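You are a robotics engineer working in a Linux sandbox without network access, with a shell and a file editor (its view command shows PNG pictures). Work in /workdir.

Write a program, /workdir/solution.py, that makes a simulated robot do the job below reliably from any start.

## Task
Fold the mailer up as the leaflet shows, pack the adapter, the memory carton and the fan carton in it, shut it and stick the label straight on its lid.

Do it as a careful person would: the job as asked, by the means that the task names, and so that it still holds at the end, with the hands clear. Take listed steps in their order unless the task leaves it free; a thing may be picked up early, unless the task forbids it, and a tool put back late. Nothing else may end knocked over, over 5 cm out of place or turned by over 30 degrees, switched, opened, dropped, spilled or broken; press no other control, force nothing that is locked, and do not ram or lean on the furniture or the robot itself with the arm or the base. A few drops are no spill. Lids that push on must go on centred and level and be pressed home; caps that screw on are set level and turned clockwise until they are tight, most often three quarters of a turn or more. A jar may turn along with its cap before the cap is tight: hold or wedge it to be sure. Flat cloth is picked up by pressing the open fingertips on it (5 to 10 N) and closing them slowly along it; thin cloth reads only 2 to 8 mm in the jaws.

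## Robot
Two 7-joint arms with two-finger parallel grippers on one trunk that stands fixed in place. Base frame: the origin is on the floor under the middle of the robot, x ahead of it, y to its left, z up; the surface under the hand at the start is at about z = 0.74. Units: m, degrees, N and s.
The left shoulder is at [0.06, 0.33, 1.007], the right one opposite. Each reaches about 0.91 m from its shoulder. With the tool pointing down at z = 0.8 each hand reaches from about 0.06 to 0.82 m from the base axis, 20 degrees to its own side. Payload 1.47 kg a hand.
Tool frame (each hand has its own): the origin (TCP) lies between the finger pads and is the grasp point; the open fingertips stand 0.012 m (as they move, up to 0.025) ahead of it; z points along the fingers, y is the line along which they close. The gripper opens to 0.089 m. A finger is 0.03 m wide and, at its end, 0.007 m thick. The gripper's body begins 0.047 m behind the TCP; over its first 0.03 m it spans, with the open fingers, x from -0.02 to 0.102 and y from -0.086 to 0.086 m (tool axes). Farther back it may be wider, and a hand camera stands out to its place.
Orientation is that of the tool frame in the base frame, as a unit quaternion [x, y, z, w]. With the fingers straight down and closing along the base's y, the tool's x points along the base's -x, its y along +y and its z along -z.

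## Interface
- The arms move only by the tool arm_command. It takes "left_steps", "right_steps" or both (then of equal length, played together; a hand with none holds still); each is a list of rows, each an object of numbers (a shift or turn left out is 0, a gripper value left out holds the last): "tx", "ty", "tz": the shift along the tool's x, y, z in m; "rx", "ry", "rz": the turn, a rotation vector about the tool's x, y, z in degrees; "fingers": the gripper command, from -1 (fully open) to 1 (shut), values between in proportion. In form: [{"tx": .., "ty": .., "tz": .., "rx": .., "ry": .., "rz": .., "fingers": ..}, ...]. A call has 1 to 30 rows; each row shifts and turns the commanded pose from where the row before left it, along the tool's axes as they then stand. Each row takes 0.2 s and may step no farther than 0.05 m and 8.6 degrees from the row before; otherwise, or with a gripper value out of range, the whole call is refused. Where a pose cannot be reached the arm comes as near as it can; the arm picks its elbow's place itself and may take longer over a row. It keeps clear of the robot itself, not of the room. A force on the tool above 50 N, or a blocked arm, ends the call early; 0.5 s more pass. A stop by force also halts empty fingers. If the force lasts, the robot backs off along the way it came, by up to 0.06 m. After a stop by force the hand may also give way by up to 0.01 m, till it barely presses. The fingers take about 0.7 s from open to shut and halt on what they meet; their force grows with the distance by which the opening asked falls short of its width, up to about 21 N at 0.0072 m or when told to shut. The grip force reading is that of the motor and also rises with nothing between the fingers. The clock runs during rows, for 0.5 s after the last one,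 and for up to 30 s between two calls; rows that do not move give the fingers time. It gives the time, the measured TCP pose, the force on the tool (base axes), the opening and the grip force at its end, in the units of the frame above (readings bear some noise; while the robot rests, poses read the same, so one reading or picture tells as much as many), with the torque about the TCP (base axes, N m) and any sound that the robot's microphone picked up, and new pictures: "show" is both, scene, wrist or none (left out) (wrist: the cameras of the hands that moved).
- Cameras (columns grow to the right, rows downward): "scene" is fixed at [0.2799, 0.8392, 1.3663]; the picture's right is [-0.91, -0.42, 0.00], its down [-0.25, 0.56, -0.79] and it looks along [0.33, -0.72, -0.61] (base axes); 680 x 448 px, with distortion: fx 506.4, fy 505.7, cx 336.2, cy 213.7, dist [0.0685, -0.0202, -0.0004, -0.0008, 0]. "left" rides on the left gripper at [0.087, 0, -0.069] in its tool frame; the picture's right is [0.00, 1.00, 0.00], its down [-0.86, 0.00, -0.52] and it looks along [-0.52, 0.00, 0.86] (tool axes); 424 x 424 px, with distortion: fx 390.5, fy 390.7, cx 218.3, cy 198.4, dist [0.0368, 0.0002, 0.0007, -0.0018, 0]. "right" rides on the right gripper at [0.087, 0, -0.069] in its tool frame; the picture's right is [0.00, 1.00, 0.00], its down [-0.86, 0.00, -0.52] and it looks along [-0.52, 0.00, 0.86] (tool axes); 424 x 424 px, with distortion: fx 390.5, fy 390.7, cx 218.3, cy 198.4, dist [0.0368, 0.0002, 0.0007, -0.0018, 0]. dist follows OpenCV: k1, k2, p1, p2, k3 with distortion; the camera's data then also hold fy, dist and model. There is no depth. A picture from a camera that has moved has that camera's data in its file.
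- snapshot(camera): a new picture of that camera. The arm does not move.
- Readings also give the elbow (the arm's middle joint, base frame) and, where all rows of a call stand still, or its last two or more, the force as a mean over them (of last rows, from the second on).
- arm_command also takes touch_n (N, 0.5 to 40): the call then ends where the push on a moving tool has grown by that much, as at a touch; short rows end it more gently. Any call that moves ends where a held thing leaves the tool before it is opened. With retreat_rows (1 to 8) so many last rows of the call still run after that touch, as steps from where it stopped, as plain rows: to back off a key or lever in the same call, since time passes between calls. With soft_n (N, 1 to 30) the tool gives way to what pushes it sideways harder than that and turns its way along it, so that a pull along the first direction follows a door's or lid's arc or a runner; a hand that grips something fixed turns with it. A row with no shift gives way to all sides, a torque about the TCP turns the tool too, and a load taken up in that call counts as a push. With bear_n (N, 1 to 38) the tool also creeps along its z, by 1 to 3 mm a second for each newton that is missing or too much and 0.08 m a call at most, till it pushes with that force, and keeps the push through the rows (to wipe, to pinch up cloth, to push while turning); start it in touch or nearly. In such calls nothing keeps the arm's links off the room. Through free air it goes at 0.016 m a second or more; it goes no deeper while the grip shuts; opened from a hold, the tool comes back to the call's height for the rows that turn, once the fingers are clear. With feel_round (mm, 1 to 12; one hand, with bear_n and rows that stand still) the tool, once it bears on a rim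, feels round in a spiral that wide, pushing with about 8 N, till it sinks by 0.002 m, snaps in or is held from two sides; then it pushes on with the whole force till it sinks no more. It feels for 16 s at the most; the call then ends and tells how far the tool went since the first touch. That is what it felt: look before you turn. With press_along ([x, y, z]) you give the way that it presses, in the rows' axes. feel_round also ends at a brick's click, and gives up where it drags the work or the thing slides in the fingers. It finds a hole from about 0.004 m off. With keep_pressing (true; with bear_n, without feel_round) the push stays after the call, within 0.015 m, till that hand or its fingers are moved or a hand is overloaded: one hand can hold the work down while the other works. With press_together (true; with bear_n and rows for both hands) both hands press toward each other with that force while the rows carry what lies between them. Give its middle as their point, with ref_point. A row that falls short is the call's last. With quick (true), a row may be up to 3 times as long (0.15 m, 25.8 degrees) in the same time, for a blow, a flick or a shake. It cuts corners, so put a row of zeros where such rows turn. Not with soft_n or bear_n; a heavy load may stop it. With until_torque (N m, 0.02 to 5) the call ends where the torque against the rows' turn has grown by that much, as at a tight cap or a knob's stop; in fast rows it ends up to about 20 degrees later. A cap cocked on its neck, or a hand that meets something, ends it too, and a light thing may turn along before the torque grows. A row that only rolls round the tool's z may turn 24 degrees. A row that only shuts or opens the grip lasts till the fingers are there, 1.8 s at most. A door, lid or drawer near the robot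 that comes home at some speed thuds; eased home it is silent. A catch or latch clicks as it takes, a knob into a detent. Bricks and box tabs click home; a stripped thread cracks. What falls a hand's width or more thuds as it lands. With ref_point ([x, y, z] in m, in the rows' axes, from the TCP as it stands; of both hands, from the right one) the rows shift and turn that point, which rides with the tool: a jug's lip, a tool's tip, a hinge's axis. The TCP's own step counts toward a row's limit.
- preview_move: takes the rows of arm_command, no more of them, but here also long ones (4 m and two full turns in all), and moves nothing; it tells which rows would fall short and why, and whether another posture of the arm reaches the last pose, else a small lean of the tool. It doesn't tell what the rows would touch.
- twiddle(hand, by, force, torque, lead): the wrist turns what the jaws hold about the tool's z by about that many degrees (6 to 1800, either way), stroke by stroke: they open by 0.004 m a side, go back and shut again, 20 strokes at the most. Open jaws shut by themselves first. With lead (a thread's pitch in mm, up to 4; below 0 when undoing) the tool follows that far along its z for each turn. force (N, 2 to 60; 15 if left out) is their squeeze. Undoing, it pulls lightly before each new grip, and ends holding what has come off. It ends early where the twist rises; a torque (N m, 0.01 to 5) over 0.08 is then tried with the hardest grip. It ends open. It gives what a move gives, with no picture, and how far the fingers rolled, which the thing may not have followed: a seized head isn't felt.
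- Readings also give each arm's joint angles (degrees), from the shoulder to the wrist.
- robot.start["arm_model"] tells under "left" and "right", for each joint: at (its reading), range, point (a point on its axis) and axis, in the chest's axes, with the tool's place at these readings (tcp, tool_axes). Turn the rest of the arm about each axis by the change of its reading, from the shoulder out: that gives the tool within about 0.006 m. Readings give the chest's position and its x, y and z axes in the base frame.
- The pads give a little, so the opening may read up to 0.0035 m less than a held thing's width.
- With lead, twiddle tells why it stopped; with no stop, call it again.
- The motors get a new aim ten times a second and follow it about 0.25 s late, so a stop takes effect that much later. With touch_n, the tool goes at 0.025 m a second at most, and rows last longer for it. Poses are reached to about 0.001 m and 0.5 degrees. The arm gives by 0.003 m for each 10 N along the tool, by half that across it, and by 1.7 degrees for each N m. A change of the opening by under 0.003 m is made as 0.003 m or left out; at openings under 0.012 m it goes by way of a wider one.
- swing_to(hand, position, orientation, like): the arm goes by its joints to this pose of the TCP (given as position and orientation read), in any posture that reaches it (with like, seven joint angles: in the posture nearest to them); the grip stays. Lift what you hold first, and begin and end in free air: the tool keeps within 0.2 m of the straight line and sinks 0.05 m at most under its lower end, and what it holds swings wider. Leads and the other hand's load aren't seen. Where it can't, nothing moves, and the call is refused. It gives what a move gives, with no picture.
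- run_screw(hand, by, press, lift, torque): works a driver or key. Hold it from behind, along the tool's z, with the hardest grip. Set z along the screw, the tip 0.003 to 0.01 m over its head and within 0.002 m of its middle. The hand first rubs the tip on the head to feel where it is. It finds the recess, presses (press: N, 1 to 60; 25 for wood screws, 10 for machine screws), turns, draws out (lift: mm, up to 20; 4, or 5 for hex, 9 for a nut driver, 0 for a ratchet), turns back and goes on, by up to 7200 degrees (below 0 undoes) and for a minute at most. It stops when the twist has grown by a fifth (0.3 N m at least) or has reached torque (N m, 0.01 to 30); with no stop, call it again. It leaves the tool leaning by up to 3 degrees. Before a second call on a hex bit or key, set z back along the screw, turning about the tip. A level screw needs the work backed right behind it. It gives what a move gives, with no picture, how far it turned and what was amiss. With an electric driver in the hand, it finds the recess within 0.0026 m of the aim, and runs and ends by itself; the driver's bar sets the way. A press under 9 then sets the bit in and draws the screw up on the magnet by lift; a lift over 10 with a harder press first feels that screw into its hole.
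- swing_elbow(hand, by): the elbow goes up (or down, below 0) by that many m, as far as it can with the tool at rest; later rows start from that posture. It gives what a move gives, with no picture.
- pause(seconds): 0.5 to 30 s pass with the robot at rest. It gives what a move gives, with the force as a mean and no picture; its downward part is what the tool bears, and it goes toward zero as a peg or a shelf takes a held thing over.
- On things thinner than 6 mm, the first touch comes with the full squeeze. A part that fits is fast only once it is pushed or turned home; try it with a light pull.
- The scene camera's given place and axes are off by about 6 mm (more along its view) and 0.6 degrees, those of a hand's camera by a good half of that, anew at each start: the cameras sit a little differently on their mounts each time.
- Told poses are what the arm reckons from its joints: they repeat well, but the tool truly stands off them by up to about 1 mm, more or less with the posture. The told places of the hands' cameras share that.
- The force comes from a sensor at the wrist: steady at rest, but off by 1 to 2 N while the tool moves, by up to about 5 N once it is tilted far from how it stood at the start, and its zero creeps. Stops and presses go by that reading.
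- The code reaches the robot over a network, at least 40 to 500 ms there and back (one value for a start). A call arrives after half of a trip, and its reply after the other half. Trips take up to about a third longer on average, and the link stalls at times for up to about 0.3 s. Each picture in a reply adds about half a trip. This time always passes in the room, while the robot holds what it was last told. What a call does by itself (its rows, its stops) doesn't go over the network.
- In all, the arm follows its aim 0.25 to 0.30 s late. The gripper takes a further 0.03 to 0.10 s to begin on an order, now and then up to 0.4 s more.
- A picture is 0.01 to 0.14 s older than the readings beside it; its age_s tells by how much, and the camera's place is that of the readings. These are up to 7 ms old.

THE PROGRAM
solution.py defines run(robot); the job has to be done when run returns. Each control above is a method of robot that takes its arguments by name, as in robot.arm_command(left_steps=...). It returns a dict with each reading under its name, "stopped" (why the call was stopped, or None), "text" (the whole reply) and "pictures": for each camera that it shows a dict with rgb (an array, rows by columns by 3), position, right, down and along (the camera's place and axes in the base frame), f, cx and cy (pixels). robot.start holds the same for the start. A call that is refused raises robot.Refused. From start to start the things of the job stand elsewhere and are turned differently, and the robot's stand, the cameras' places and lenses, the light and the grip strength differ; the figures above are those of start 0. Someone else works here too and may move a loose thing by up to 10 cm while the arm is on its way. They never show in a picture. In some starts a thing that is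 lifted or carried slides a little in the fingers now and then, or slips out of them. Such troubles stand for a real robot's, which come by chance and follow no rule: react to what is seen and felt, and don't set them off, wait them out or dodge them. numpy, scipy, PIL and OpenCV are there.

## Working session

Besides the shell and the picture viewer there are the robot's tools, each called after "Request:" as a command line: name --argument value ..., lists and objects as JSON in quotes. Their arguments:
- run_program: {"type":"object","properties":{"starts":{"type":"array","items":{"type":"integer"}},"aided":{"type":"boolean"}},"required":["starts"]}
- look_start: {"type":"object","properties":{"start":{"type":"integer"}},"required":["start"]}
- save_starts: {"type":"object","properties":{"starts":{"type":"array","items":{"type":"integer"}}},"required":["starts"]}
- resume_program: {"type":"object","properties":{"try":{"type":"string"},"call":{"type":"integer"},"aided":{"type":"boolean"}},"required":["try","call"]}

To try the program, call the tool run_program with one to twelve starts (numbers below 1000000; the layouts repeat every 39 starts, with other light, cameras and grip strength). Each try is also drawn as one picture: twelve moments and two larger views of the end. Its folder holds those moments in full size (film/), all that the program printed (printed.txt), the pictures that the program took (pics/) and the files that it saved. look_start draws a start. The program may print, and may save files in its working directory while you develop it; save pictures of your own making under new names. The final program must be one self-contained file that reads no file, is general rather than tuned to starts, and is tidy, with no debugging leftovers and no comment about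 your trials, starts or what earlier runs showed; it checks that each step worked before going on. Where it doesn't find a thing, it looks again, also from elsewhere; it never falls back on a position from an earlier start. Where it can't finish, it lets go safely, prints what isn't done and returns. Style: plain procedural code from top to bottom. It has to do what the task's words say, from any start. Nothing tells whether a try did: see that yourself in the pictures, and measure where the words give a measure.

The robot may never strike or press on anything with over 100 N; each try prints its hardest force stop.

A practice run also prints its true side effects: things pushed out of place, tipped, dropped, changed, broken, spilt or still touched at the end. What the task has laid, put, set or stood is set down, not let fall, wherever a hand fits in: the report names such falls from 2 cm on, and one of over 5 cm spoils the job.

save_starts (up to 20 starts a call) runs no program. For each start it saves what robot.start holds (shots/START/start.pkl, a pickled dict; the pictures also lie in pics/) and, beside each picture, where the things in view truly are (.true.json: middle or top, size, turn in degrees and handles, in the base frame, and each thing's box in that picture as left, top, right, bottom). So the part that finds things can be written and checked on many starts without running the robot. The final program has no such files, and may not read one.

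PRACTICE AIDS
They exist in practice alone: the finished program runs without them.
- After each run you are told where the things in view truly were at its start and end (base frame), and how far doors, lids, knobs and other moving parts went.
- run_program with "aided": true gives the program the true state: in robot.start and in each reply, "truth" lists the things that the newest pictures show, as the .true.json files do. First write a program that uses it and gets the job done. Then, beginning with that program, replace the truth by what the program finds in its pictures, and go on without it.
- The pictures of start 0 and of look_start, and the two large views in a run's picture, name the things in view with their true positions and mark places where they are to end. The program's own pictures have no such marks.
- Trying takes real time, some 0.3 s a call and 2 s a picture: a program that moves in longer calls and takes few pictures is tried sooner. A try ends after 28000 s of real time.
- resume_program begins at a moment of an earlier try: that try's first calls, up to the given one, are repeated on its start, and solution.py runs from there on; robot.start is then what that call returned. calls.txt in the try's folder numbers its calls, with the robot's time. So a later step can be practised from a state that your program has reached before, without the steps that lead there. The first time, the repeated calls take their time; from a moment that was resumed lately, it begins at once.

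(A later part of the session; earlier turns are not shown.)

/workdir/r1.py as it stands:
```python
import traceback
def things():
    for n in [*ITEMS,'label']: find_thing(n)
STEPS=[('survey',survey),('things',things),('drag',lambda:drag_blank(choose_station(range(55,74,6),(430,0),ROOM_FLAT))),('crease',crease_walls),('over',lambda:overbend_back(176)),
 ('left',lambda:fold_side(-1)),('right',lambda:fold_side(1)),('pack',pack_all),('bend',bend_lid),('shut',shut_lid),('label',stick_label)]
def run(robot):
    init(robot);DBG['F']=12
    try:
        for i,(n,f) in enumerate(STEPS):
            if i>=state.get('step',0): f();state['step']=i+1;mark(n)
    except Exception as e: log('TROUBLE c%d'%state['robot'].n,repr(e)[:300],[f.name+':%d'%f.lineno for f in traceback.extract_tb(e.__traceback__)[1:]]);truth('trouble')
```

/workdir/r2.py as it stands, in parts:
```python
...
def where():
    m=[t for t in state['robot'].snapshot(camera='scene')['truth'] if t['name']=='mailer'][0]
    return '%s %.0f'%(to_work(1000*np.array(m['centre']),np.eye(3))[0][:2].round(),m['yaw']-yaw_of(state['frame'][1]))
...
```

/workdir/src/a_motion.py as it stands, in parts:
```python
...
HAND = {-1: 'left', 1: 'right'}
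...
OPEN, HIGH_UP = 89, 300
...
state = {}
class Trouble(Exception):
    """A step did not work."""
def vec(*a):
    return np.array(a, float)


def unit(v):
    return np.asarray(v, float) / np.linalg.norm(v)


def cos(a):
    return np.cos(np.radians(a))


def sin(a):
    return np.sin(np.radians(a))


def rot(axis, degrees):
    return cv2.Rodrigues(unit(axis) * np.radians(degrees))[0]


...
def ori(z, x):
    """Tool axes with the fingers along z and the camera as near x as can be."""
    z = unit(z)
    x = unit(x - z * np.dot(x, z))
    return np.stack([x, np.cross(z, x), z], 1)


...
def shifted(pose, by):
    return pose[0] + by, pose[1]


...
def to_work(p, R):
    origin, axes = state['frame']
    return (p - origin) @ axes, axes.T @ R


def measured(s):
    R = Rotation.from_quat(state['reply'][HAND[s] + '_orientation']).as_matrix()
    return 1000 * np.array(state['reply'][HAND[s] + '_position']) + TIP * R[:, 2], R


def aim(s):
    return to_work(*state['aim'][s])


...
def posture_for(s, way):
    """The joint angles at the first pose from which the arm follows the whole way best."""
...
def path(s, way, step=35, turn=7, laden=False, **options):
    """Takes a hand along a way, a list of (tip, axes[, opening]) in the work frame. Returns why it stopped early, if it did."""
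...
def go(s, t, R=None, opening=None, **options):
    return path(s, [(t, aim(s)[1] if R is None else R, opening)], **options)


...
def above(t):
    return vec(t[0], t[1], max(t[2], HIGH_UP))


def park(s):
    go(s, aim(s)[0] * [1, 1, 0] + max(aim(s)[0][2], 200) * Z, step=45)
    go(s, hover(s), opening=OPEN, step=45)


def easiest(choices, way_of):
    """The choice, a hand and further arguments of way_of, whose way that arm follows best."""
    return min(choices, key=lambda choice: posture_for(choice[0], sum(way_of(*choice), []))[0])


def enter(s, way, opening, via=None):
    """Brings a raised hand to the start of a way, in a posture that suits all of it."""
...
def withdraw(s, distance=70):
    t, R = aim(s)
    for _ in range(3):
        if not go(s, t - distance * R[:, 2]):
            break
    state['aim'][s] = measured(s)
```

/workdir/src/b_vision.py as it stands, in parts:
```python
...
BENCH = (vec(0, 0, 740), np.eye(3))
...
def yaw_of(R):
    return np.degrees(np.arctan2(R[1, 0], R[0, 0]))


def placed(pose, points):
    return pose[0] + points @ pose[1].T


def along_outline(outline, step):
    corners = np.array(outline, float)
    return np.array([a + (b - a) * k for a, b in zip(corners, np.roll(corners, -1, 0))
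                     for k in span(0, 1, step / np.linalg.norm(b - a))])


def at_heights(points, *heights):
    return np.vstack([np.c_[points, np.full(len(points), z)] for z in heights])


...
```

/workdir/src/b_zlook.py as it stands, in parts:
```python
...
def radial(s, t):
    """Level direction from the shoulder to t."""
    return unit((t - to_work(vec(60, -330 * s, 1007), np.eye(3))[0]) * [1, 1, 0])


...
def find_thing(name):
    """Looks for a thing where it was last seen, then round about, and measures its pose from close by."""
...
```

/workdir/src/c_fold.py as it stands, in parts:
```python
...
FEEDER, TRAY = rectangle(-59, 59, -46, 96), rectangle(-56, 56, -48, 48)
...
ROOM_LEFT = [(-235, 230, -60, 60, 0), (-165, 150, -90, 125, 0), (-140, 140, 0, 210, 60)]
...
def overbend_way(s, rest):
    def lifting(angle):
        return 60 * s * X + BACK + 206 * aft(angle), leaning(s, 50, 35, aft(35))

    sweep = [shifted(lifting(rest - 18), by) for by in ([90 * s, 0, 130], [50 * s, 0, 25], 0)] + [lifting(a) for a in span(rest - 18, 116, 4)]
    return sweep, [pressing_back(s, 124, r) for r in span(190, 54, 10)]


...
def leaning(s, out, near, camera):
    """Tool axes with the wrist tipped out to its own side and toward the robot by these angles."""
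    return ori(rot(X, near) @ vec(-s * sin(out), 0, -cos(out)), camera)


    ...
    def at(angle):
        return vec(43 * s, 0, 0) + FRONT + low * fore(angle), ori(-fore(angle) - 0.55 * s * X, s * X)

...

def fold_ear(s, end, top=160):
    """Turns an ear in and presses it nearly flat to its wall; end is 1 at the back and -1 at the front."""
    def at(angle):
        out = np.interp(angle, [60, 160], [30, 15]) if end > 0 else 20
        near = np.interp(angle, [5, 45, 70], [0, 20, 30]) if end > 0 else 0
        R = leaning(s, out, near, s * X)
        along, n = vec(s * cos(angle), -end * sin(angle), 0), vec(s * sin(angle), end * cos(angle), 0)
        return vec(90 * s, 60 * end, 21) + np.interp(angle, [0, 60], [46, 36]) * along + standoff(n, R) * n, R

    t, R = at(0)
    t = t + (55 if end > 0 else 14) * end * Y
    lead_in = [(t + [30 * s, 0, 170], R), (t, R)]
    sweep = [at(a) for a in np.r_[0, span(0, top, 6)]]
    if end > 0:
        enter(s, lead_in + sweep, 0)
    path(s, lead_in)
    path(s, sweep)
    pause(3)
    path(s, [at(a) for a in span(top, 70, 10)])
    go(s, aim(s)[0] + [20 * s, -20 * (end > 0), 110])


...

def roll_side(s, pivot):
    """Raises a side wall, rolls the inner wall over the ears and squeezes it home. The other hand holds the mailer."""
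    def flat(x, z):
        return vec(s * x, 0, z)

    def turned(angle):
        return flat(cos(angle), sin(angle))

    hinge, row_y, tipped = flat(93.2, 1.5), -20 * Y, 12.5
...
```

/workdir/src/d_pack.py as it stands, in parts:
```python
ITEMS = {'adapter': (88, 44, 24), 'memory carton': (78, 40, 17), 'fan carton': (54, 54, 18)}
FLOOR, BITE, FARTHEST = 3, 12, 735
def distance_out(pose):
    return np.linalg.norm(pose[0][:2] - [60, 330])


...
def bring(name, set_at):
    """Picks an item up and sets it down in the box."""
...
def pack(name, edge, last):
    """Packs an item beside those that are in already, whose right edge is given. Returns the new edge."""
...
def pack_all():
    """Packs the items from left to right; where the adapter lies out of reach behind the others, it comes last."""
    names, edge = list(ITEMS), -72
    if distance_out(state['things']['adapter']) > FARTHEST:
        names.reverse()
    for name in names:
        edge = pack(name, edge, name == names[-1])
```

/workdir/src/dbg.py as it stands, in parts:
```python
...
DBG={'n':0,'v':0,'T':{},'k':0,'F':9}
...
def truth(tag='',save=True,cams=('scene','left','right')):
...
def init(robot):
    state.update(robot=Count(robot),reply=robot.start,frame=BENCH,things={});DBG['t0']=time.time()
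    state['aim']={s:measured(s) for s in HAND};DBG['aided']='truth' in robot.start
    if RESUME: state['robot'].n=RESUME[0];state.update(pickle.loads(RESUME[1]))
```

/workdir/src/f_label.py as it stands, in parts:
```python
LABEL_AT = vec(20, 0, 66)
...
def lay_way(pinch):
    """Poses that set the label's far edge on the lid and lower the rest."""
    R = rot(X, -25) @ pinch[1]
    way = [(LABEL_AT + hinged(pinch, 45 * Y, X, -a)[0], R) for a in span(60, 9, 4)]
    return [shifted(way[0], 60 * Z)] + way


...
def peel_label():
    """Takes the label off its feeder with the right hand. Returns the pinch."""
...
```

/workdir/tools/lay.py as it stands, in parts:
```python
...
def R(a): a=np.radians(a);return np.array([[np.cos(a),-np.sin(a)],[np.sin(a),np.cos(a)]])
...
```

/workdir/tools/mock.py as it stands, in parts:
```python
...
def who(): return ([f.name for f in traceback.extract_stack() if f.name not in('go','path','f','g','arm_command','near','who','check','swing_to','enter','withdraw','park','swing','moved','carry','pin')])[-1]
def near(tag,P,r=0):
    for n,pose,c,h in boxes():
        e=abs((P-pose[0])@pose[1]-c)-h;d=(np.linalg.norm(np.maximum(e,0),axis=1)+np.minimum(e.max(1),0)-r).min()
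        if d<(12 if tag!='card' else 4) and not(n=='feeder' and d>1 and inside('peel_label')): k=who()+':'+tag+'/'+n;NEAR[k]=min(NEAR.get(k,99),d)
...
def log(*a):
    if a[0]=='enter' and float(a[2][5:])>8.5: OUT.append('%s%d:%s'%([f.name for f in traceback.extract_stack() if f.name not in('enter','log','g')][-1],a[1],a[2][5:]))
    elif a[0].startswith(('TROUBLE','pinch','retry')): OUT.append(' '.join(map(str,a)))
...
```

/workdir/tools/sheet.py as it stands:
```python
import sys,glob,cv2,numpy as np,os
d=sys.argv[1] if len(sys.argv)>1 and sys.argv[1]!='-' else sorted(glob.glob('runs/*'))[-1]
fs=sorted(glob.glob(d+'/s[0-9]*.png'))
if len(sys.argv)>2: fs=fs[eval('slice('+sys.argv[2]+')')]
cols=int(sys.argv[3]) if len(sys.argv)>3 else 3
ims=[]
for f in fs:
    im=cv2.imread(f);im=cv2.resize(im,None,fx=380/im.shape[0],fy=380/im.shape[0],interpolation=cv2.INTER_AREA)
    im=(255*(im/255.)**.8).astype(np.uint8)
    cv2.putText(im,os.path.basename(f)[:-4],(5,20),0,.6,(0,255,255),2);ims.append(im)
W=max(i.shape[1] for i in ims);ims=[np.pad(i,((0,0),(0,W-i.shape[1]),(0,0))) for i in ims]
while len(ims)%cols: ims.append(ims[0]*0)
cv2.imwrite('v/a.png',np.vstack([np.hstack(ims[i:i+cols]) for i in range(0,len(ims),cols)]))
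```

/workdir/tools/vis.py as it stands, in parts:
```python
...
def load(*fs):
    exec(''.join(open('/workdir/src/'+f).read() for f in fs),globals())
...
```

View /workdir/v/a.png

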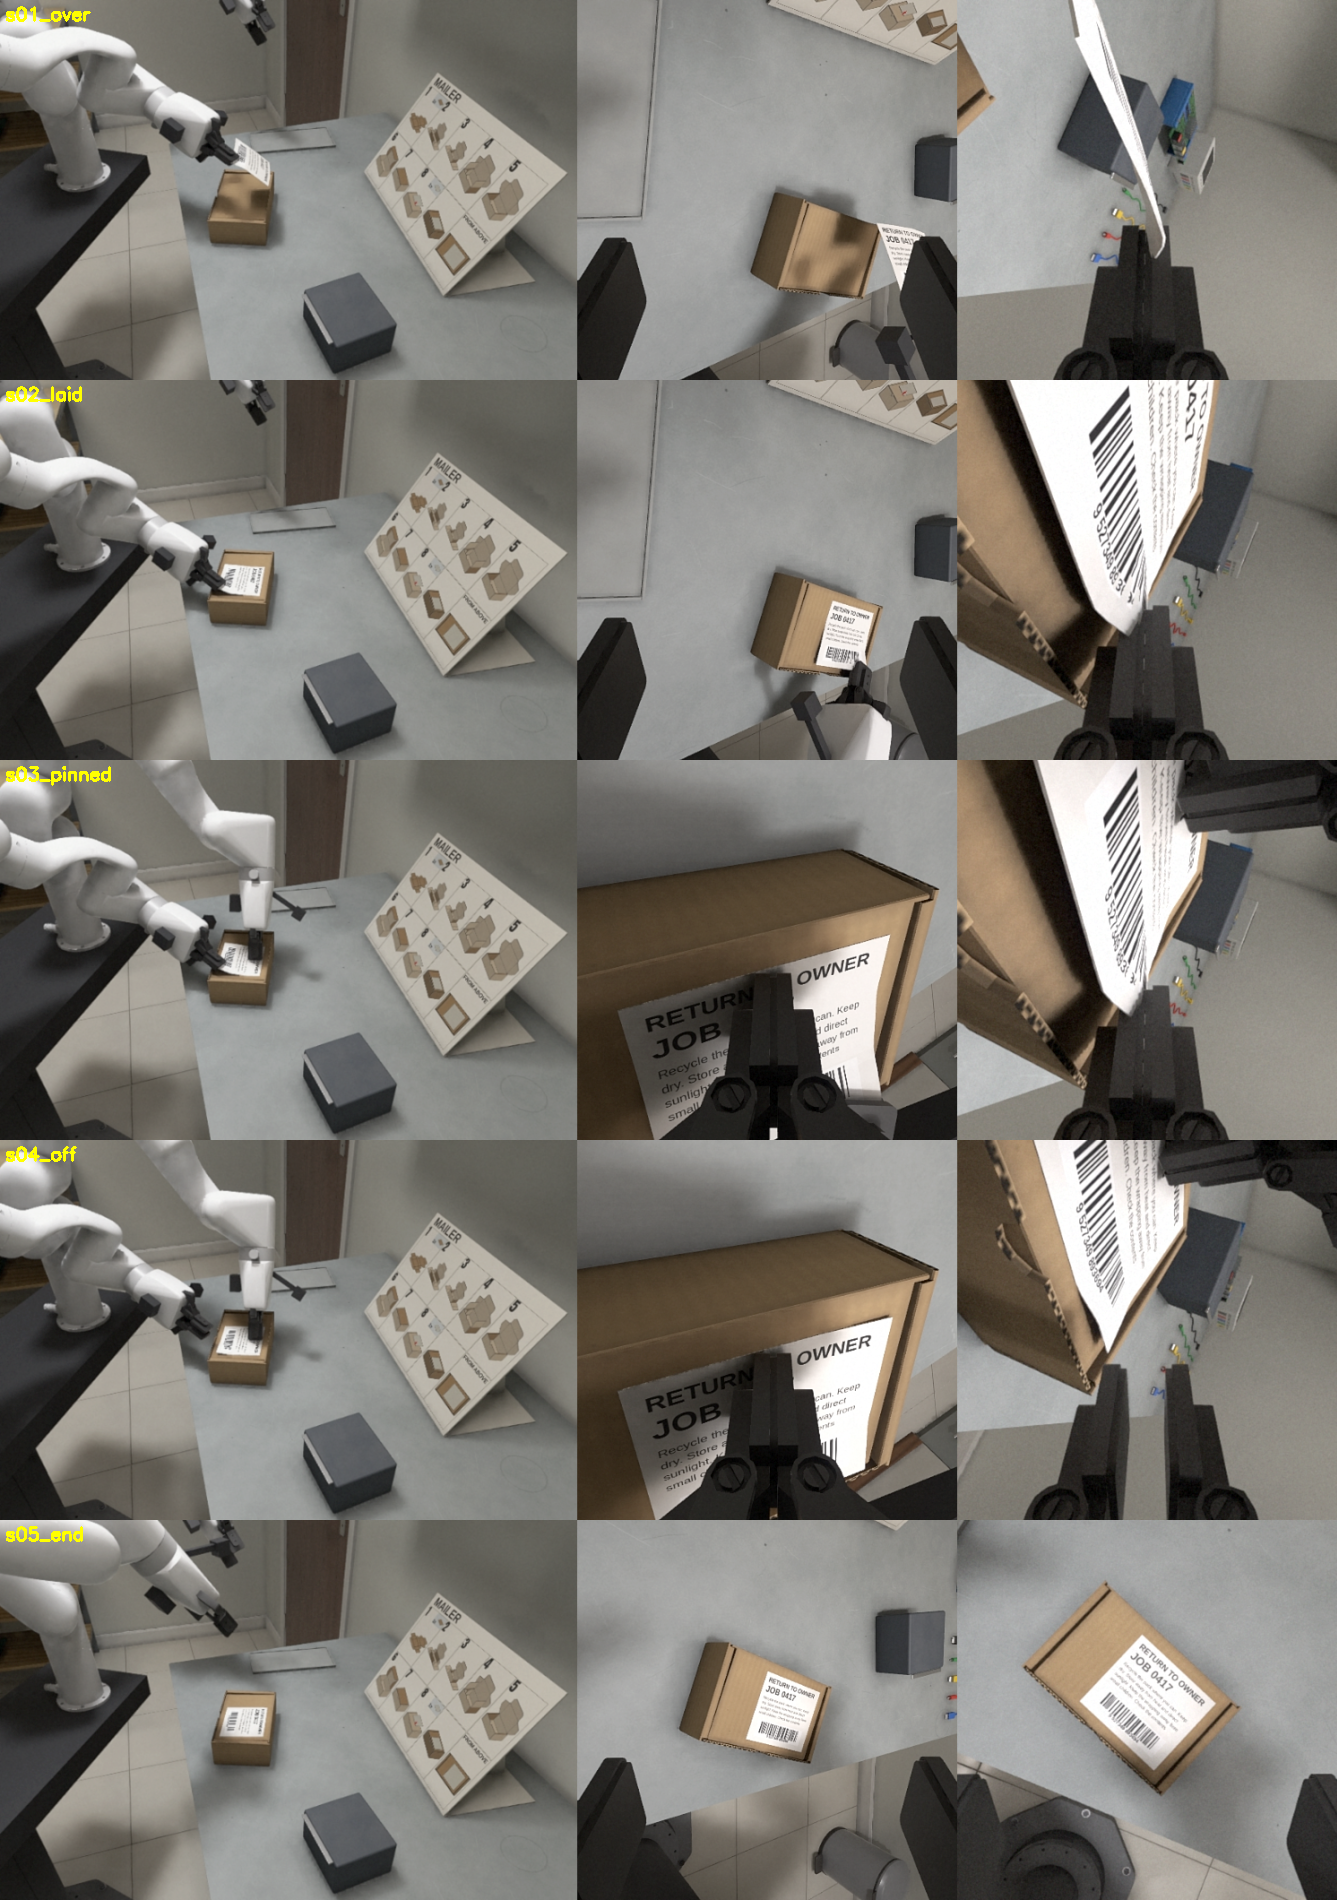

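```bash
cd /workdir && ls v; cat tools/rect.py | head -30
```

```text
a.png
b.png
m0.png
m1.png
m12.png
m18.png
m24.png
m30.png
m36.png
m6.png
import pickle,numpy as np,cv2
def project(pic,P):
    d=P-pic['position']; x=d@pic['right'];y=d@pic['down'];z=d@pic['along']
    x=x/z;y=y/z;k1,k2,p1,p2,k3=pic['dist'];r=x*x+y*y;g=1+k1*r+k2*r*r+k3*r**3
    return np.stack([pic['f']*(x*g+2*p1*x*y+p2*(r+2*x*x))+pic['cx'],pic['fy']*(y*g+p1*(r+2*y*y)+2*p2*x*y)+pic['cy']],-1)
if __name__=='__main__':
    c=np.array([0.421,0.153,0.743]);y=np.radians(-80.2)
    R=np.array([[np.cos(y),-np.sin(y),0],[np.sin(y),np.cos(y),0],[0,0,1]])
    k=3
    X,Y=np.meshgrid(np.arange(-250*k,250*k)/k,np.arange(310*k,-140*k,-1)/k)
    P=c+np.stack([X,Y,0*X],-1)/1000@R.T
    out=np.zeros(X.shape+(3,),np.uint8);best=np.full(X.shape,1e9)
    for i in range(4):
        pic=pickle.load(open(f'runs/004_start6/top{i}.pkl','rb'))
        uv=project(pic,P).astype(np.float32)
        im=cv2.remap(pic['rgb'][...,::-1],uv[...,0],uv[...,1],cv2.INTER_CUBIC)
        d=np.hypot(uv[...,0]-212,uv[...,1]-170); d[(uv[...,1]>275)&(abs(uv[...,0]-215)>140)]=1e9;d[(uv<1).any(-1)|(uv>422).any(-1)]=1e9
        m=d<best;out[m]=im[m];best[m]=d[m]
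    o2=out.copy()
    for x in range(-250,250,10): cv2.line(o2,((x+250)*k,0),((x+250)*k,2000),(255,0,0) if x%50 else (0,0,255),1)
    for y in range(-140,310,10): cv2.line(o2,(0,(310-y)*k),(2000,(310-y)*k),(255,0,0) if y%50 else (0,0,255),1)
    out=cv2.addWeighted(out,.8,o2,.2,0)
    for x in range(-250,250,50): cv2.putText(out,str(x),((x+250)*k,15),0,.5,(255,255,255))
    for y in range(-100,310,50): cv2.putText(out,str(y),(0,(310-y)*k),0,.5,(255,255,255))
    cv2.imwrite('v/a.png',out)
```

```bash
cd /workdir && python3 - <<'E'
s=open('tools/mock.py').read()
s=s.replace("def near(tag,P,r=0):\n","CLOUD={}\ndef near(tag,P,r=0):\n    if '-c' in sys.argv and tag!='card': W=(P-state['frame'][0])@state['frame'][1];CLOUD.setdefault((who(),r),[]).append(W[W[:,2]-r<85])\n")
s+="\nif '-c' in sys.argv: pickle.dump(CLOUD,open('/tmp/cloud.pkl','wb'))\n"
open('tools/mock.py','w').write(s)
E
cat > tools/cloud.py <<'E'
import pickle,numpy as np,cv2
C=pickle.load(open('/tmp/cloud.pkl','rb'));tiles=[]
for name in('overbend_back','fold_ear','roll_side'):
    H=np.full((220,460),99.);gx,gy=np.meshgrid(np.arange(460)*2-460,300-np.arange(220)*2)
    for (n,r),P in C.items():
        if n!=name: continue
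        P=np.vstack(P)
        if r:
            for p in np.unique((P/6).round()*6,axis=0): d=r*r-(gx-p[0])**2-(gy-p[1])**2;H=np.minimum(H,np.where(d>0,p[2]-np.sqrt(abs(d)),99))
        else: np.minimum.at(H,(np.clip((300-P[:,1])/2,0,219).astype(int),np.clip((P[:,0]+460)/2,0,459).astype(int)),P[:,2])
    H=cv2.erode(H,np.ones((3,3)));im=np.full(H.shape+(3,),255,np.uint8)
    for h,c in((85,(200,255,200)),(75,(0,200,255)),(40,(0,100,255)),(30,(0,0,180))): im[H<h]=c
    im[:,30::50]=128;im[::50]=128;cv2.putText(im,name,(5,15),0,.5,(0,0,0));tiles.append(im)
cv2.imwrite('v/a.png',np.hstack(tiles))
E
./mk r1.py; python3 tools/mock.py -c 0 4 13 28 29 3 >/dev/null; python3 tools/cloud.py
```

```text
(no output)
```

View /workdir/v/a.png

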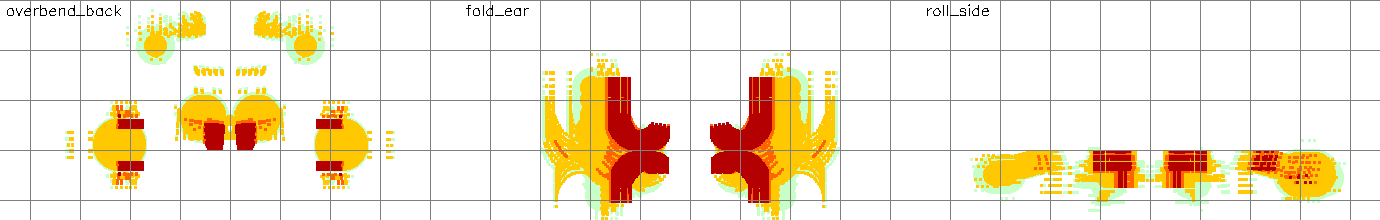

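```bash
cd /workdir && ./ed <<'E'
@c_
def choose_station(depths, best, room): ... key=cost)
=>
def crowding(poses, room):
    """For each pose of the mailer, a cost that grows as the tray or the feeder comes into this room round it."""
    feet = np.vstack([placed(pose, at_heights(along_outline(FEEDER if name == 'label' else TRAY, 25), 0))
                      for name, pose in state['things'].items()])
    room, costs = np.array(room), []
    low_enough = room[:, 4] < feet[:, 2:] - BENCH[0][2]
    for origin, axes in poses:
        points = ((feet - origin) @ axes)[:, None, :2]
        overlap = np.minimum(points - room[:, [0, 2]], room[:, [1, 3]] - points).min(2)[low_enough].max()
        costs.append(max(0, (overlap + 20) / 5) ** 2)
    return costs


def choose_station(depths, best, room):
    """A pose for the mailer near the best place and at one of these depths from the edge, with this room clear round it."""
    poses = [(placed(state['edge'], vec(x, depth + abs(turn) * (depth > 85), 0)), state['edge'][1] @ rot(Z, turn))
             for x in range(-400, 400, 10) for depth in depths for turn in range(-21, 22, 3)]
    off = (np.array([(*origin[:2], yaw_of(axes)) for origin, axes in poses]) - (*best, -90)) / (50, 130, 7)
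    return poses[np.argmin(crowding(poses, room) + (off ** 2).sum(1))]
@c_
ROOM_RIGHT = [(-110, 245, -60, 60, 0), (0, 310, -80, 135, 35)]
=>
ROOM_RIGHT = [(-110, 245, -60, 60, 0), (0, 285, -110, 155, 35), (0, 200, 0, 195, 50), (0, 370, -95, 5, 45)]
ROOM_OVER = {-1: [(0, 330, -20, 40, 50), (0, 275, -75, 100, 35)], 1: [(0, 200, 180, 280, 50)]}
@c_
(-140, 140, 0, 210, 60)]
=>
(-140, 170, 0, 260, 60)]
@c_
    s, rest = easiest([(s, state['angles']['back']) for s in HAND], overbend_way)
=>
    rest = state['angles']['back']
    s = min(HAND, key=lambda s: posture_for(s, sum(overbend_way(s, rest), []))[0] + crowding([state['frame']], ROOM_OVER[s])[0])
@f_
    pin(-1, LABEL_AT + 30 * Y, leaning(-1, 25, 0, Y), 0, 8)
=>
    pin(-1, LABEL_AT + 30 * Y, leaning(-1, 25, 0, Y), 0, 8, vec(-200, 60, HIGH_UP))
@a_
def pin(s, t, R, opening, push):
=>
def pin(s, t, R, opening, push, via=None):
@a_
(t, R)], opening)
=>
(t, R)], opening, via)
E
./mk r1.py; ./mockall | sed 's/pinch ([-0-9, ]*) [0-6]\..//' | awk 'NF>1'
```

```text
1  roll_side:hand/feeder=11 stick_label:ik1=0
2  stick_label:ik1=0
3 rake rake-1:8.9 rake 
4  look:arms=21 fold_side:card/feeder=-2 pack:ik-1=0
5  stick_label:arms=11
6  stick_label:ik1=0
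7 rake-1:8.7 rake  stick_label:arms=6
10  fold_ear:hand/item=12
13  overbend_back:hand/feeder=2 overbend_back:arm/feeder=9 stick_label:arms=-19
16 rake  stick_label:arms=-38
17  look:arms=-5 pack:ik-1=0
19 fold_ear1:9.0  pack:ik-1=0
20  fold_side:card/feeder=1 stick_label:arms=8
22  overbend_back:hand/feeder=1
23  stick_label:arms=-19
24  nudge_back:ik-1=0 fold_side:ik-1=0 roll_side:hand/feeder=7
25  stick_label:ik1=0
26  roll_side:hand/feeder=11 stick_label:arms=11
28 hold_front1:11.2 
29  stick_label:arms=10
30  pack:ik-1=0
31  stick_label:arms=-18
35  stick_label:arms=-18
36  overbend_back:hand/feeder=-1 overbend_back:arm/feeder=12 stick_label:arms=11
37  stick_label:arms=11
```

```bash
cd /workdir && ./ed <<'E'
@c_
    sweep, slide = overbend_way(s, rest)
=>
    log('retry', s, [(round(posture_for(s, sum(overbend_way(s, rest), []))[0],1), round(crowding([state['frame']], ROOM_OVER[s])[0])) for s in HAND])  #X
    sweep, slide = overbend_way(s, rest)
@f_
        return posture_for(1, way + lay_way(pinch))[0] + abs(slant) / 15 +
=>
        return posture_for(1, way + sum(lay_way(pinch), []))[0] + max(corner * slant / 20, -corner * slant / 8) +
@f_
    return [shifted(way[0], 60 * Z)] + way
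=>
    return [shifted(way[0], 60 * Z)] + way, [shifted(way[-1], by - 40 * R[:, 2]) for by in (5 * Z, vec(110, 0, 150))]
@f_
    """Poses that set the label's far edge on the lid and lower the rest."""
=>
    """Poses that set the label's far edge on the lid and lower the rest, and poses that lead away."""
@f_
lift + lay_way(pinch), 24
=>
lift + sum(lay_way(pinch), []), 24
@f_
    way = lay_way(peel_label())
=>
    way, away = lay_way(peel_label())
@f_
    withdraw(1, 40) ... park(1)
=>
    path(1, away)
@d_
(vec(0, -25, 130), aim(-1)[1])])
    go(-1, vec(-120, -60, HIGH_UP), step=45)
=>
(vec(0, -25, 100), aim(-1)[1])] + way_out)
    park(-1)
@d_
    bring(name, set_at)
=>
    way_out = bring(name, set_at)
@d_
    go(-1, inside * [1, 1, 0] + 45 * Z, step=15)
=>
    go(-1, inside * [1, 1, 0] + 45 * Z, step=15)
    return [across[3]]
E
./mk r1.py; python3 tools/mock.py -s 13 22 36 24 28 4 17 19 16 23 1
```

```text
13 D(408,-1,-91) retry 1 [(np.float64(1.9), 42), (np.float64(2.3), 39)] L(490,50,-91) R(498,21,-91) pinch (1, 50, 1) 5.7 overbend_back:hand/feeder=2 overbend_back:arm/feeder=9
22 D(415,41,-89) retry 1 [(np.float64(1.9), 54), (np.float64(2.3), 24)] L(475,68,-89) R(497,51,-89) pinch (-1, 0, 1) 1.1 overbend_back:hand/feeder=1
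36 D(397,-49,-87) retry 1 [(np.float64(3.0), 33), (np.float64(2.0), 31)] L(430,-45,-78) R(503,23,-90) pinch (1, 50, 1) 4.6 overbend_back:hand/feeder=-1 overbend_back:arm/feeder=12
24 D(413,-182,-91) retry 1 [(np.float64(3.1), 64), (np.float64(2.0), 0)] L(498,-172,-91) R(500,-71,-91) pinch (1, 50, 1) 4.2 nudge_back:ik-1=0 fold_side:ik-1=0 roll_side:hand/feeder=7
28 D(386,-100,-91) retry 1 [(np.float64(1.9), 95), (np.float64(1.5), 0)] hold_front1:11.2 L(430,-113,-88) R(487,-57,-88) pinch (-1, 0, -1) 2.0
4 D(359,121,-91) retry 1 [(np.float64(1.5), 65), (np.float64(2.5), 0)] L(478,185,-91) R(491,116,-91) pinch (-1, 0, 1) 2.0 look:arms=21 fold_side:card/feeder=-2
17 D(456,194,-81) retry -1 [(np.float64(1.9), 0), (inf, 29)] L(490,248,-81) R(535,170,-81) pinch (1, -25, -1) 6.6 look:arms=-5
19 D(456,155,-88) retry -1 [(np.float64(2.1), 0), (np.float64(3.5), 32)] L(497,186,-88) fold_ear1:9.0 R(529,70,-91) pinch (1, 50, 1) 4.7
16 D(514,-141,-89) retry 1 [(np.float64(10.0), 90), (np.float64(2.9), 0)] L(549,-188,-92) R(568,-90,-92) rake pinch (1, 25, -1) 5.8
23 D(444,12,-91) retry -1 [(np.float64(1.8), 9), (np.float64(2.7), 37)] L(488,18,-82) R(497,19,-91) pinch (1, 50, 1) 6.5
1 D(432,2,-90) retry 1 [(np.float64(2.3), 63), (np.float64(1.8), 0)] L(472,-55,-93) R(498,22,-90) pinch (-1, 0, 1) 1.0 roll_side:hand/feeder=11
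```

```bash
cd /workdir && sed -i '/#X$/d' src/c_fold.py && ./ed <<'E'
@c_
(490, 0), ROOM_LEFT))
=>
(490, 0), ROOM_LEFT + ROOM_OVER[1]))
@c_
(-140, 170, 0, 260, 60)]
=>
(-140, 140, 0, 210, 60)]
@c_
    R = leaning(s, 20, 0, s * X)
=>
    R = leaning(s, 25, 10, s * X)
E
./lg 14 077_start3; ./lg 14 077_start16
```

```text
--- 077_start3
set [-22.9 0 10.8] [-23 0 10.9] 53.6 9.4
c333 box [522 -53] -90.2 sh0.97 LWT=90/85 
c338 fan carton 1.00 [-43 0 21] 90 err [0.7 1.3 0] 0.1
enter -1 cost 7.9 [8 15 1 106 2 12 -3]
pre 0.92 [-1 1 0]
grip 39.6 8.6
set [25.9 -0.2 10.6] [26.2 0 10.7] 39.6 9.1
c390 box [522 -54] -90.3 sh0.97 LWT=90/85 
c395 memory carton 1.00 [3 0 20] 90 err [0.9 0.6 0] -0.4
c406 adapter 0.75 [-218 365 31] -21 err [-0.8 0.7 0.7] 0.1
enter -1 cost 8.8 [-31 21 44 103 -34 16 22]
c423 adapter 0.75 [-218 365 31] -21 err [-1.3 0.8 0.9] -0.0
TROUBLE c423 Trouble('a place is out of reach') ['pack_all:1052', 'pack:1034', 'bring:1003', 'enter:243']
 # 2 trouble BW=90 FW=90 RIW=90 [0 -1 1] 0 0
--- 077_start16
set [-23.3 -0.1 11.4] [-23 0 10.9] 53.6 9.3
c396 box [563 -126] -92.0 sh0.99 
c401 fan carton 1.00 [-42 1 21] 90 err [0 1 0] 0.4
pre 0.94 [-1 -0.9 0]
grip 40.3 10.4
set [27.5 0.8 11.6] [27.1 0 11.2] 40.3 10.6
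 c425 l [69 3 17] e [2 3 8] F [-1 0 8] w0.0 
c436 box [564 -128] -91.8 sh0.99 
c441 memory carton 1.00 [4 0 20] 91 err [0.6 0.6 0] -0.1
c452 adapter 0.75 [-215 256 30] -10 err [0 0.2 0.3] -0.1
enter -1 cost 8.1 [59 20 -43 104 35 16 -24]
c469 adapter 0.72 [-227 220 30] -49 err [-0.6 0.5 0.5] 0.1
TROUBLE c469 Trouble('a place is out of reach') ['pack_all:1052', 'pack:1034', 'bring:1003', 'enter:243']
 # 2 trouble LBE=90 [0 -2 1] 0 0
```

```bash
cd /workdir && cp runs/077_start3/state298.pkl runs/077_start3/state395.pkl && ./ed <<'E'
@d_
def rake(name, pose): ... park(-1)
=>
def rake(pose):
    """Draws an item that lies too far out toward the robot under a fingertip."""
    centre, axes = to_work(*pose)
    out = max(np.r_[axes.T[:2], -axes.T[:2]], key=lambda axis: axis @ radial(-1, centre))
    lean = np.interp(distance_out(pose), [FARTHEST, 850], [22, 46])
    R = ori(radial(-1, centre) * sin(lean) - Z * cos(lean), Z)
    t = centre + 16 * R[:, 0]
    end = t - (distance_out(pose) - 690) * out
    enter(-1, [(t + 20 * Z, R), (t, R), (end, R)], 0, above(end))
    if not go(-1, t - 12 * Z, touch_n=3):
        raise Trouble('felt no item under the fingers')
    go(-1, aim(-1)[0] + end - t, step=6, bear_n=4, press_along=(-Z @ R).tolist())
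    state['aim'][-1] = measured(-1)
    go(-1, end + 200 * Z)
@d_
    if distance_out(pose) > FARTHEST:
        rake(name, pose)
        pose = find_thing(name)
=>
    for _ in range(3):
        if distance_out(pose) > FARTHEST:
            rake(pose)
            pose = find_thing(name)
E
cat > r2.py <<'E'
import traceback
def run(robot):
    init(robot);DBG['F']=12
    try:
        pose=find_thing('adapter');DBG['v']=1;rake(pose);DBG['v']=0;truth('raked');pose=find_thing('adapter');log(distance_out(pose))
        pack('adapter',23,True)
    except Exception as e: log('TROUBLE c%d'%state['robot'].n,repr(e)[:300]);truth('trouble')
E
./mk r2.py 077_start3 395
```

```text
(no output)
```

Request:
resume_program --try "077_start3" --call 395 --aided true

```text
start 3: the program ran to its end; ended at 825 s after 92 calls; force stops 0; side effects: none; picture: runs/084_start3/film.png
truly, at the start (base frame, m): mailer middle [0.541, -0.109, 0.741], turned -98.0 degrees; adapter middle [0.889, 0.161, 0.758], turned -111.0 degrees; mailer inside top [0.545, -0.11, 0.743], turned -98.0 degrees; memory carton middle [0.818, 0.189, 0.754], turned -111.0 degrees; fan carton middle [0.743, 0.217, 0.755], turned -111.0 degrees; label middle [0.658, -0.451, 0.815], turned -110.0 degrees; mailer right wall top middle [0.517, -0.267, 0.741], turned to 0.0 degrees (shut 90.0, open 0.0); mailer right inner wall middle [0.512, -0.301, 0.741], turned to 0.0 degrees (shut 90.0, open 0.0); mailer right outer wall middle [0.523, -0.233, 0.741], turned to -0.0 degrees (shut 90.0, open 0.0); mailer right back ear middle [0.612, -0.237, 0.741], turned to 0.0 degrees (shut 90.0, open 0.0); mailer right front ear middle [0.436, -0.211, 0.741], turned to -0.0 degrees (shut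 90.0, open 0.0); mailer right lid wing middle [0.704, -0.24, 0.741], turned to 0.0 degrees (shut 90.0, open 0.0); mailer back wall middle [0.631, -0.123, 0.741], turned to -0.0 degrees (shut 90.0, open 0.0); mailer front wall middle [0.452, -0.096, 0.741], turned to 0.0 degrees (shut 90.0, open 0.0); label feeder middle [0.692, -0.464, 0.777], turned -110.0 degrees; mailer lid middle [0.719, -0.136, 0.741], turned to -0.0 degrees (shut 90.0, open 0.0)
truly, at the end (base frame, m): mailer middle [0.521, -0.053, 0.741], turned -90.0 degrees; adapter middle [0.863, 0.172, 0.758], turned -111.0 degrees; mailer inside top [0.525, -0.053, 0.743], turned -90.0 degrees; memory carton middle [0.709, 0.222, 0.754], turned -87.0 degrees; fan carton middle [0.52, -0.01, 0.752], turned -179.0 degrees; mailer right lid wing middle [0.58, -0.158, 0.863], turned to 0.6 degrees (shut 90.0, open 0.0); mailer tuck flap middle [0.58, -0.053, 0.947], turned to 1.0 degrees (shut 90.0, open 0.0); mailer right wall top middle [0.521, -0.143, 0.804], turned to 90.7 degrees (shut 90.0, open 0.0); grey work tray middle [0.788, 0.2, 0.744], turned -111.0 degrees; mailer lid middle [0.581, -0.053, 0.862], turned to 0.2 degrees (shut 90.0, open 0.0); mailer right outer wall middle [0.521, -0.146, 0.773], turned to 89.6 degrees (shut 90.0, open 0.0); mailer left lid wing middle [0.581, 0.052, 0.863], turned to 0.2 degrees (shut 90.0, open 0.0); mailer right inner wall middle [0.521, -0.139, 0.773], turned to 88.6 degrees (shut 90.0, open 0.0); mailer front wall middle [0.462, -0.053, 0.773], turned to 90.0 degrees (shut 90.0, open 0.0); mailer back wall middle [0.58, -0.053, 0.773], turned to 89.7 degrees (shut 90.0, open 0.0); mailer left wall top middle [0.521, 0.037, 0.805], turned to 88.2 degrees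 (shut 90.0, open 0.0)
truly, parts that move: mailer right wall top turns from 90 (shut) to 0 (open) degrees: 0 at the start, 0 to 99.4 on the way, 90.7 at the end; mailer right inner wall turns from 90 (shut) to 0 (open) degrees: 0 at the start, 0 to 100.5 on the way, 88.6 at the end; mailer right outer wall turns from 90 (shut) to 0 (open) degrees: -0 at the start, -0.2 to 90.4 on the way, 89.6 at the end; mailer right back ear turns from 90 (shut) to 0 (open) degrees: 0 at the start, -72 to 160.4 on the way, 89.5 at the end; mailer right front ear turns from 90 (shut) to 0 (open) degrees: -0 at the start, -1.5 to 155.5 on the way, 89.5 at the end; mailer right lid wing turns from 90 (shut) to 0 (open) degrees: 0 at the start, 0 to 0.6 on the way, 0.6 at the end; mailer back wall turns from 90 (shut) to 0 (open) degrees: -0 at the start, -0 to 160.6 on the way, 89.7 at the end; mailer front wall turns from 90 (shut) to 0 (open) degrees: 0 at the start, 0 to 125.3 on the way, 90 at the end
```

```bash
cd /workdir && ./lg; python3 tools/sheet.py - 0,9,1 1
```

```text
--- 084_start3
c406 adapter 0.75 [-218 366 31] -21 err [-1 0.9 0.7] 0.0
enter -1 cost 8.6 [-33 20 45 104 -30 19 18]
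 c407 l [-270 234 300] F [0 -1 0] w88.8 
 c408 l [-216 377 63] F [0 -1 0] w0.0 
 STOP c409 stopped in row 1 (left hand): the force on the tool changed by as much as was asked; the commanded pose now lies on the row's line, as far along as the tool got
 c409 l [-216 378 40] F [0 -1 1] w0.0 
 c410 l [-272 235 16] e [-1 2 -24] F [0 0 5] w0.0 
 c411 l [-270 232 236] e [1 -1 -6] F [0 -1 0] w0.0 
 # 1 raked LBE=90 LWT=88 RFE=90 RIW=89 ROW=90 RWT=91 [-2 -1 1] 0 0
c425 adapter 0.75 [-227 342 31] -21 err [-1 1.2 0.7] -0.1
819.374405271769
c436 adapter 0.75 [-228 342 31] -21 err [-1.6 1.7 1] 0.2
enter -1 cost 7.4 [47 21 -44 98 30 29 -22]
 c440 l [-270 235 15] e [1 1 -24] F [1 3 4] w0.0 
c452 adapter 0.75 [-228 341 31] -21 err [-1 0.7 0.9] -0.0
enter -1 cost 7.5 [47 21 -44 97 30 30 -22]
 c456 l [-269 237 15] e [2 3 -24] F [1 3 4] w0.0 
c468 adapter 0.75 [-228 341 31] -21 err [-1.4 1 1] 0.1
enter -1 cost 7.3 [-31 22 45 98 -27 29 15]
 c472 l [-271 238 15] e [0 4 -24] F [1 3 4] w0.0 
c484 adapter 0.75 [-228 341 31] -21 err [-0.8 1.1 1] 0.0
TROUBLE c484 Trouble('a place is out of reach')
 # 2 trouble BW=90 FW=90 LWT=88 RIW=89 ROW=90 RWT=91 [-2 -1 1] 0 0
```

```bash
cd /workdir && ./ed <<'E'
@d_
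def rake(pose): ... go(-1, end + 200 * Z)
=>
def rake(name, pose):
    """Hooks two fingertips behind an item that lies too far out and draws it toward the robot."""
    centre, axes = to_work(*pose)
    out = max(np.r_[axes.T[:2], -axes.T[:2]], key=lambda axis: axis @ radial(-1, centre))
    R = ori(unit(radial(-1, centre) + out) * sin(47) - Z * cos(47), Z)
    deeper = np.interp(distance_out(pose), [825, 845], [5, 0])
    t = centre + (abs(out @ axes) @ ITEMS[name] / 2 + 18 + deeper) * out + (3 - deeper) * Z
    pull = -(distance_out(pose) - 685) * out
    enter(-1, [(t - 8 * out + 25 * Z, R), (t, R), (t + pull, R)], 34, above(t + pull))
    path(-1, [(t + 10 * Z, R), (t, R)], touch_n=4)
    go(-1, aim(-1)[0] + pull, step=5)
    go(-1, aim(-1)[0] + 10 * out + 200 * Z)
@d_
            rake(pose)
=>
            rake(name, pose)
@r2.py
pose=find_thing('adapter');DBG ... True)
=>
pack_all()
E
./mk r2.py 077_start3 298
```

```text
(no output)
```

Request:
resume_program --try "077_start3" --call 298 --aided true

```text
start 3: the program ran to its end; ended at 531 s after 23 calls; force stops 0; side effects: none; picture: runs/085_start3/film.png
truly, at the start (base frame, m): mailer middle [0.541, -0.109, 0.741], turned -98.0 degrees; adapter middle [0.889, 0.161, 0.758], turned -111.0 degrees; mailer inside top [0.545, -0.11, 0.743], turned -98.0 degrees; memory carton middle [0.818, 0.189, 0.754], turned -111.0 degrees; fan carton middle [0.743, 0.217, 0.755], turned -111.0 degrees; label middle [0.658, -0.451, 0.815], turned -110.0 degrees; mailer right wall top middle [0.517, -0.267, 0.741], turned to 0.0 degrees (shut 90.0, open 0.0); mailer right inner wall middle [0.512, -0.301, 0.741], turned to 0.0 degrees (shut 90.0, open 0.0); mailer right outer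 wall middle [0.523, -0.233, 0.741], turned to -0.0 degrees (shut 90.0, open 0.0); mailer right back ear middle [0.612, -0.237, 0.741], turned to 0.0 degrees (shut 90.0, open 0.0); mailer right front ear middle [0.436, -0.211, 0.741], turned to -0.0 degrees (shut 90.0, open 0.0); mailer right lid wing middle [0.704, -0.24, 0.741], turned to 0.0 degrees (shut 90.0, open 0.0); mailer back wall middle [0.631, -0.123, 0.741], turned to -0.0 degrees (shut 90.0, open 0.0); mailer front wall middle [0.452, -0.096, 0.741], turned to 0.0 degrees (shut 90.0, open 0.0); label feeder middle [0.692, -0.464, 0.777], turned -110.0 degrees; mailer lid middle [0.719, -0.136, 0.741], turned to -0.0 degrees (shut 90.0, open 0.0)
truly, at the end (base frame, m): mailer middle [0.521, -0.056, 0.741], turned -90.0 degrees; adapter middle [0.889, 0.161, 0.758], turned -111.0 degrees; mailer inside top [0.525, -0.056, 0.743], turned -90.0 degrees; memory carton middle [0.818, 0.189, 0.754], turned -111.0 degrees; fan carton middle [0.527, 0.198, 0.749], turned 43.0 degrees; label middle [0.658, -0.451, 0.815], turned -110.0 degrees; mailer left lid wing middle [0.58, 0.05, 0.863], turned to 0.2 degrees (shut 90.0, open 0.0); mailer left wall top middle [0.521, 0.035, 0.805], turned to 88.2 degrees (shut 90.0, open 0.0); mailer left outer wall middle [0.521, 0.038, 0.773], turned to 89.6 degrees (shut 90.0, open 0.0); mailer left front ear middle [0.488, 0.034, 0.772], turned to 89.5 degrees (shut 90.0, open 0.0); mailer left inner wall middle [0.521, 0.031, 0.774], turned to 91.1 degrees (shut 90.0, open 0.0); mailer left back ear middle [0.554, 0.034, 0.772], turned to 89.5 degrees (shut 90.0, open 0.0); mailer lid middle [0.581, -0.056, 0.862], turned to 0.2 degrees (shut 90.0, open 0.0); mailer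 front wall middle [0.462, -0.056, 0.773], turned to 90.0 degrees (shut 90.0, open 0.0); mailer right lid wing middle [0.58, -0.161, 0.863], turned to 0.6 degrees (shut 90.0, open 0.0); mailer tuck flap middle [0.58, -0.056, 0.947], turned to 1.0 degrees (shut 90.0, open 0.0)
truly, parts that move: mailer right wall top turns from 90 (shut) to 0 (open) degrees: 0 at the start, 0 to 99.4 on the way, 90.7 at the end; mailer right inner wall turns from 90 (shut) to 0 (open) degrees: 0 at the start, 0 to 100.5 on the way, 88.6 at the end; mailer right outer wall turns from 90 (shut) to 0 (open) degrees: -0 at the start, -0.2 to 90.4 on the way, 89.6 at the end; mailer right back ear turns from 90 (shut) to 0 (open) degrees: 0 at the start, -72 to 160.4 on the way, 89.5 at the end; mailer right front ear turns from 90 (shut) to 0 (open) degrees: -0 at the start, -1.5 to 155.5 on the way, 89.5 at the end; mailer right lid wing turns from 90 (shut) to 0 (open) degrees: 0 at the start, 0 to 0.6 on the way, 0.6 at the end; mailer back wall turns from 90 (shut) to 0 (open) degrees: -0 at the start, -0 to 160.6 on the way, 89.7 at the end; mailer front wall turns from 90 (shut) to 0 (open) degrees: 0 at the start, 0 to 125.3 on the way, 90 at the end
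```

```bash
cd /workdir && ./lg
```

```text
--- 085_start3
pre 1.00 [1.9 -0.3 0]
grip 53.6 9.0
 c318 l [-251 -14 100] F [-1 1 0] w50.4 thud
TROUBLE c318 Trouble('the fan carton slipped out of the fingers')
 # 1 trouble FW=90 LBE=90 LFE=90 LIW=91 LOW=90 LWT=88 [1 -1 1] 0 0
```

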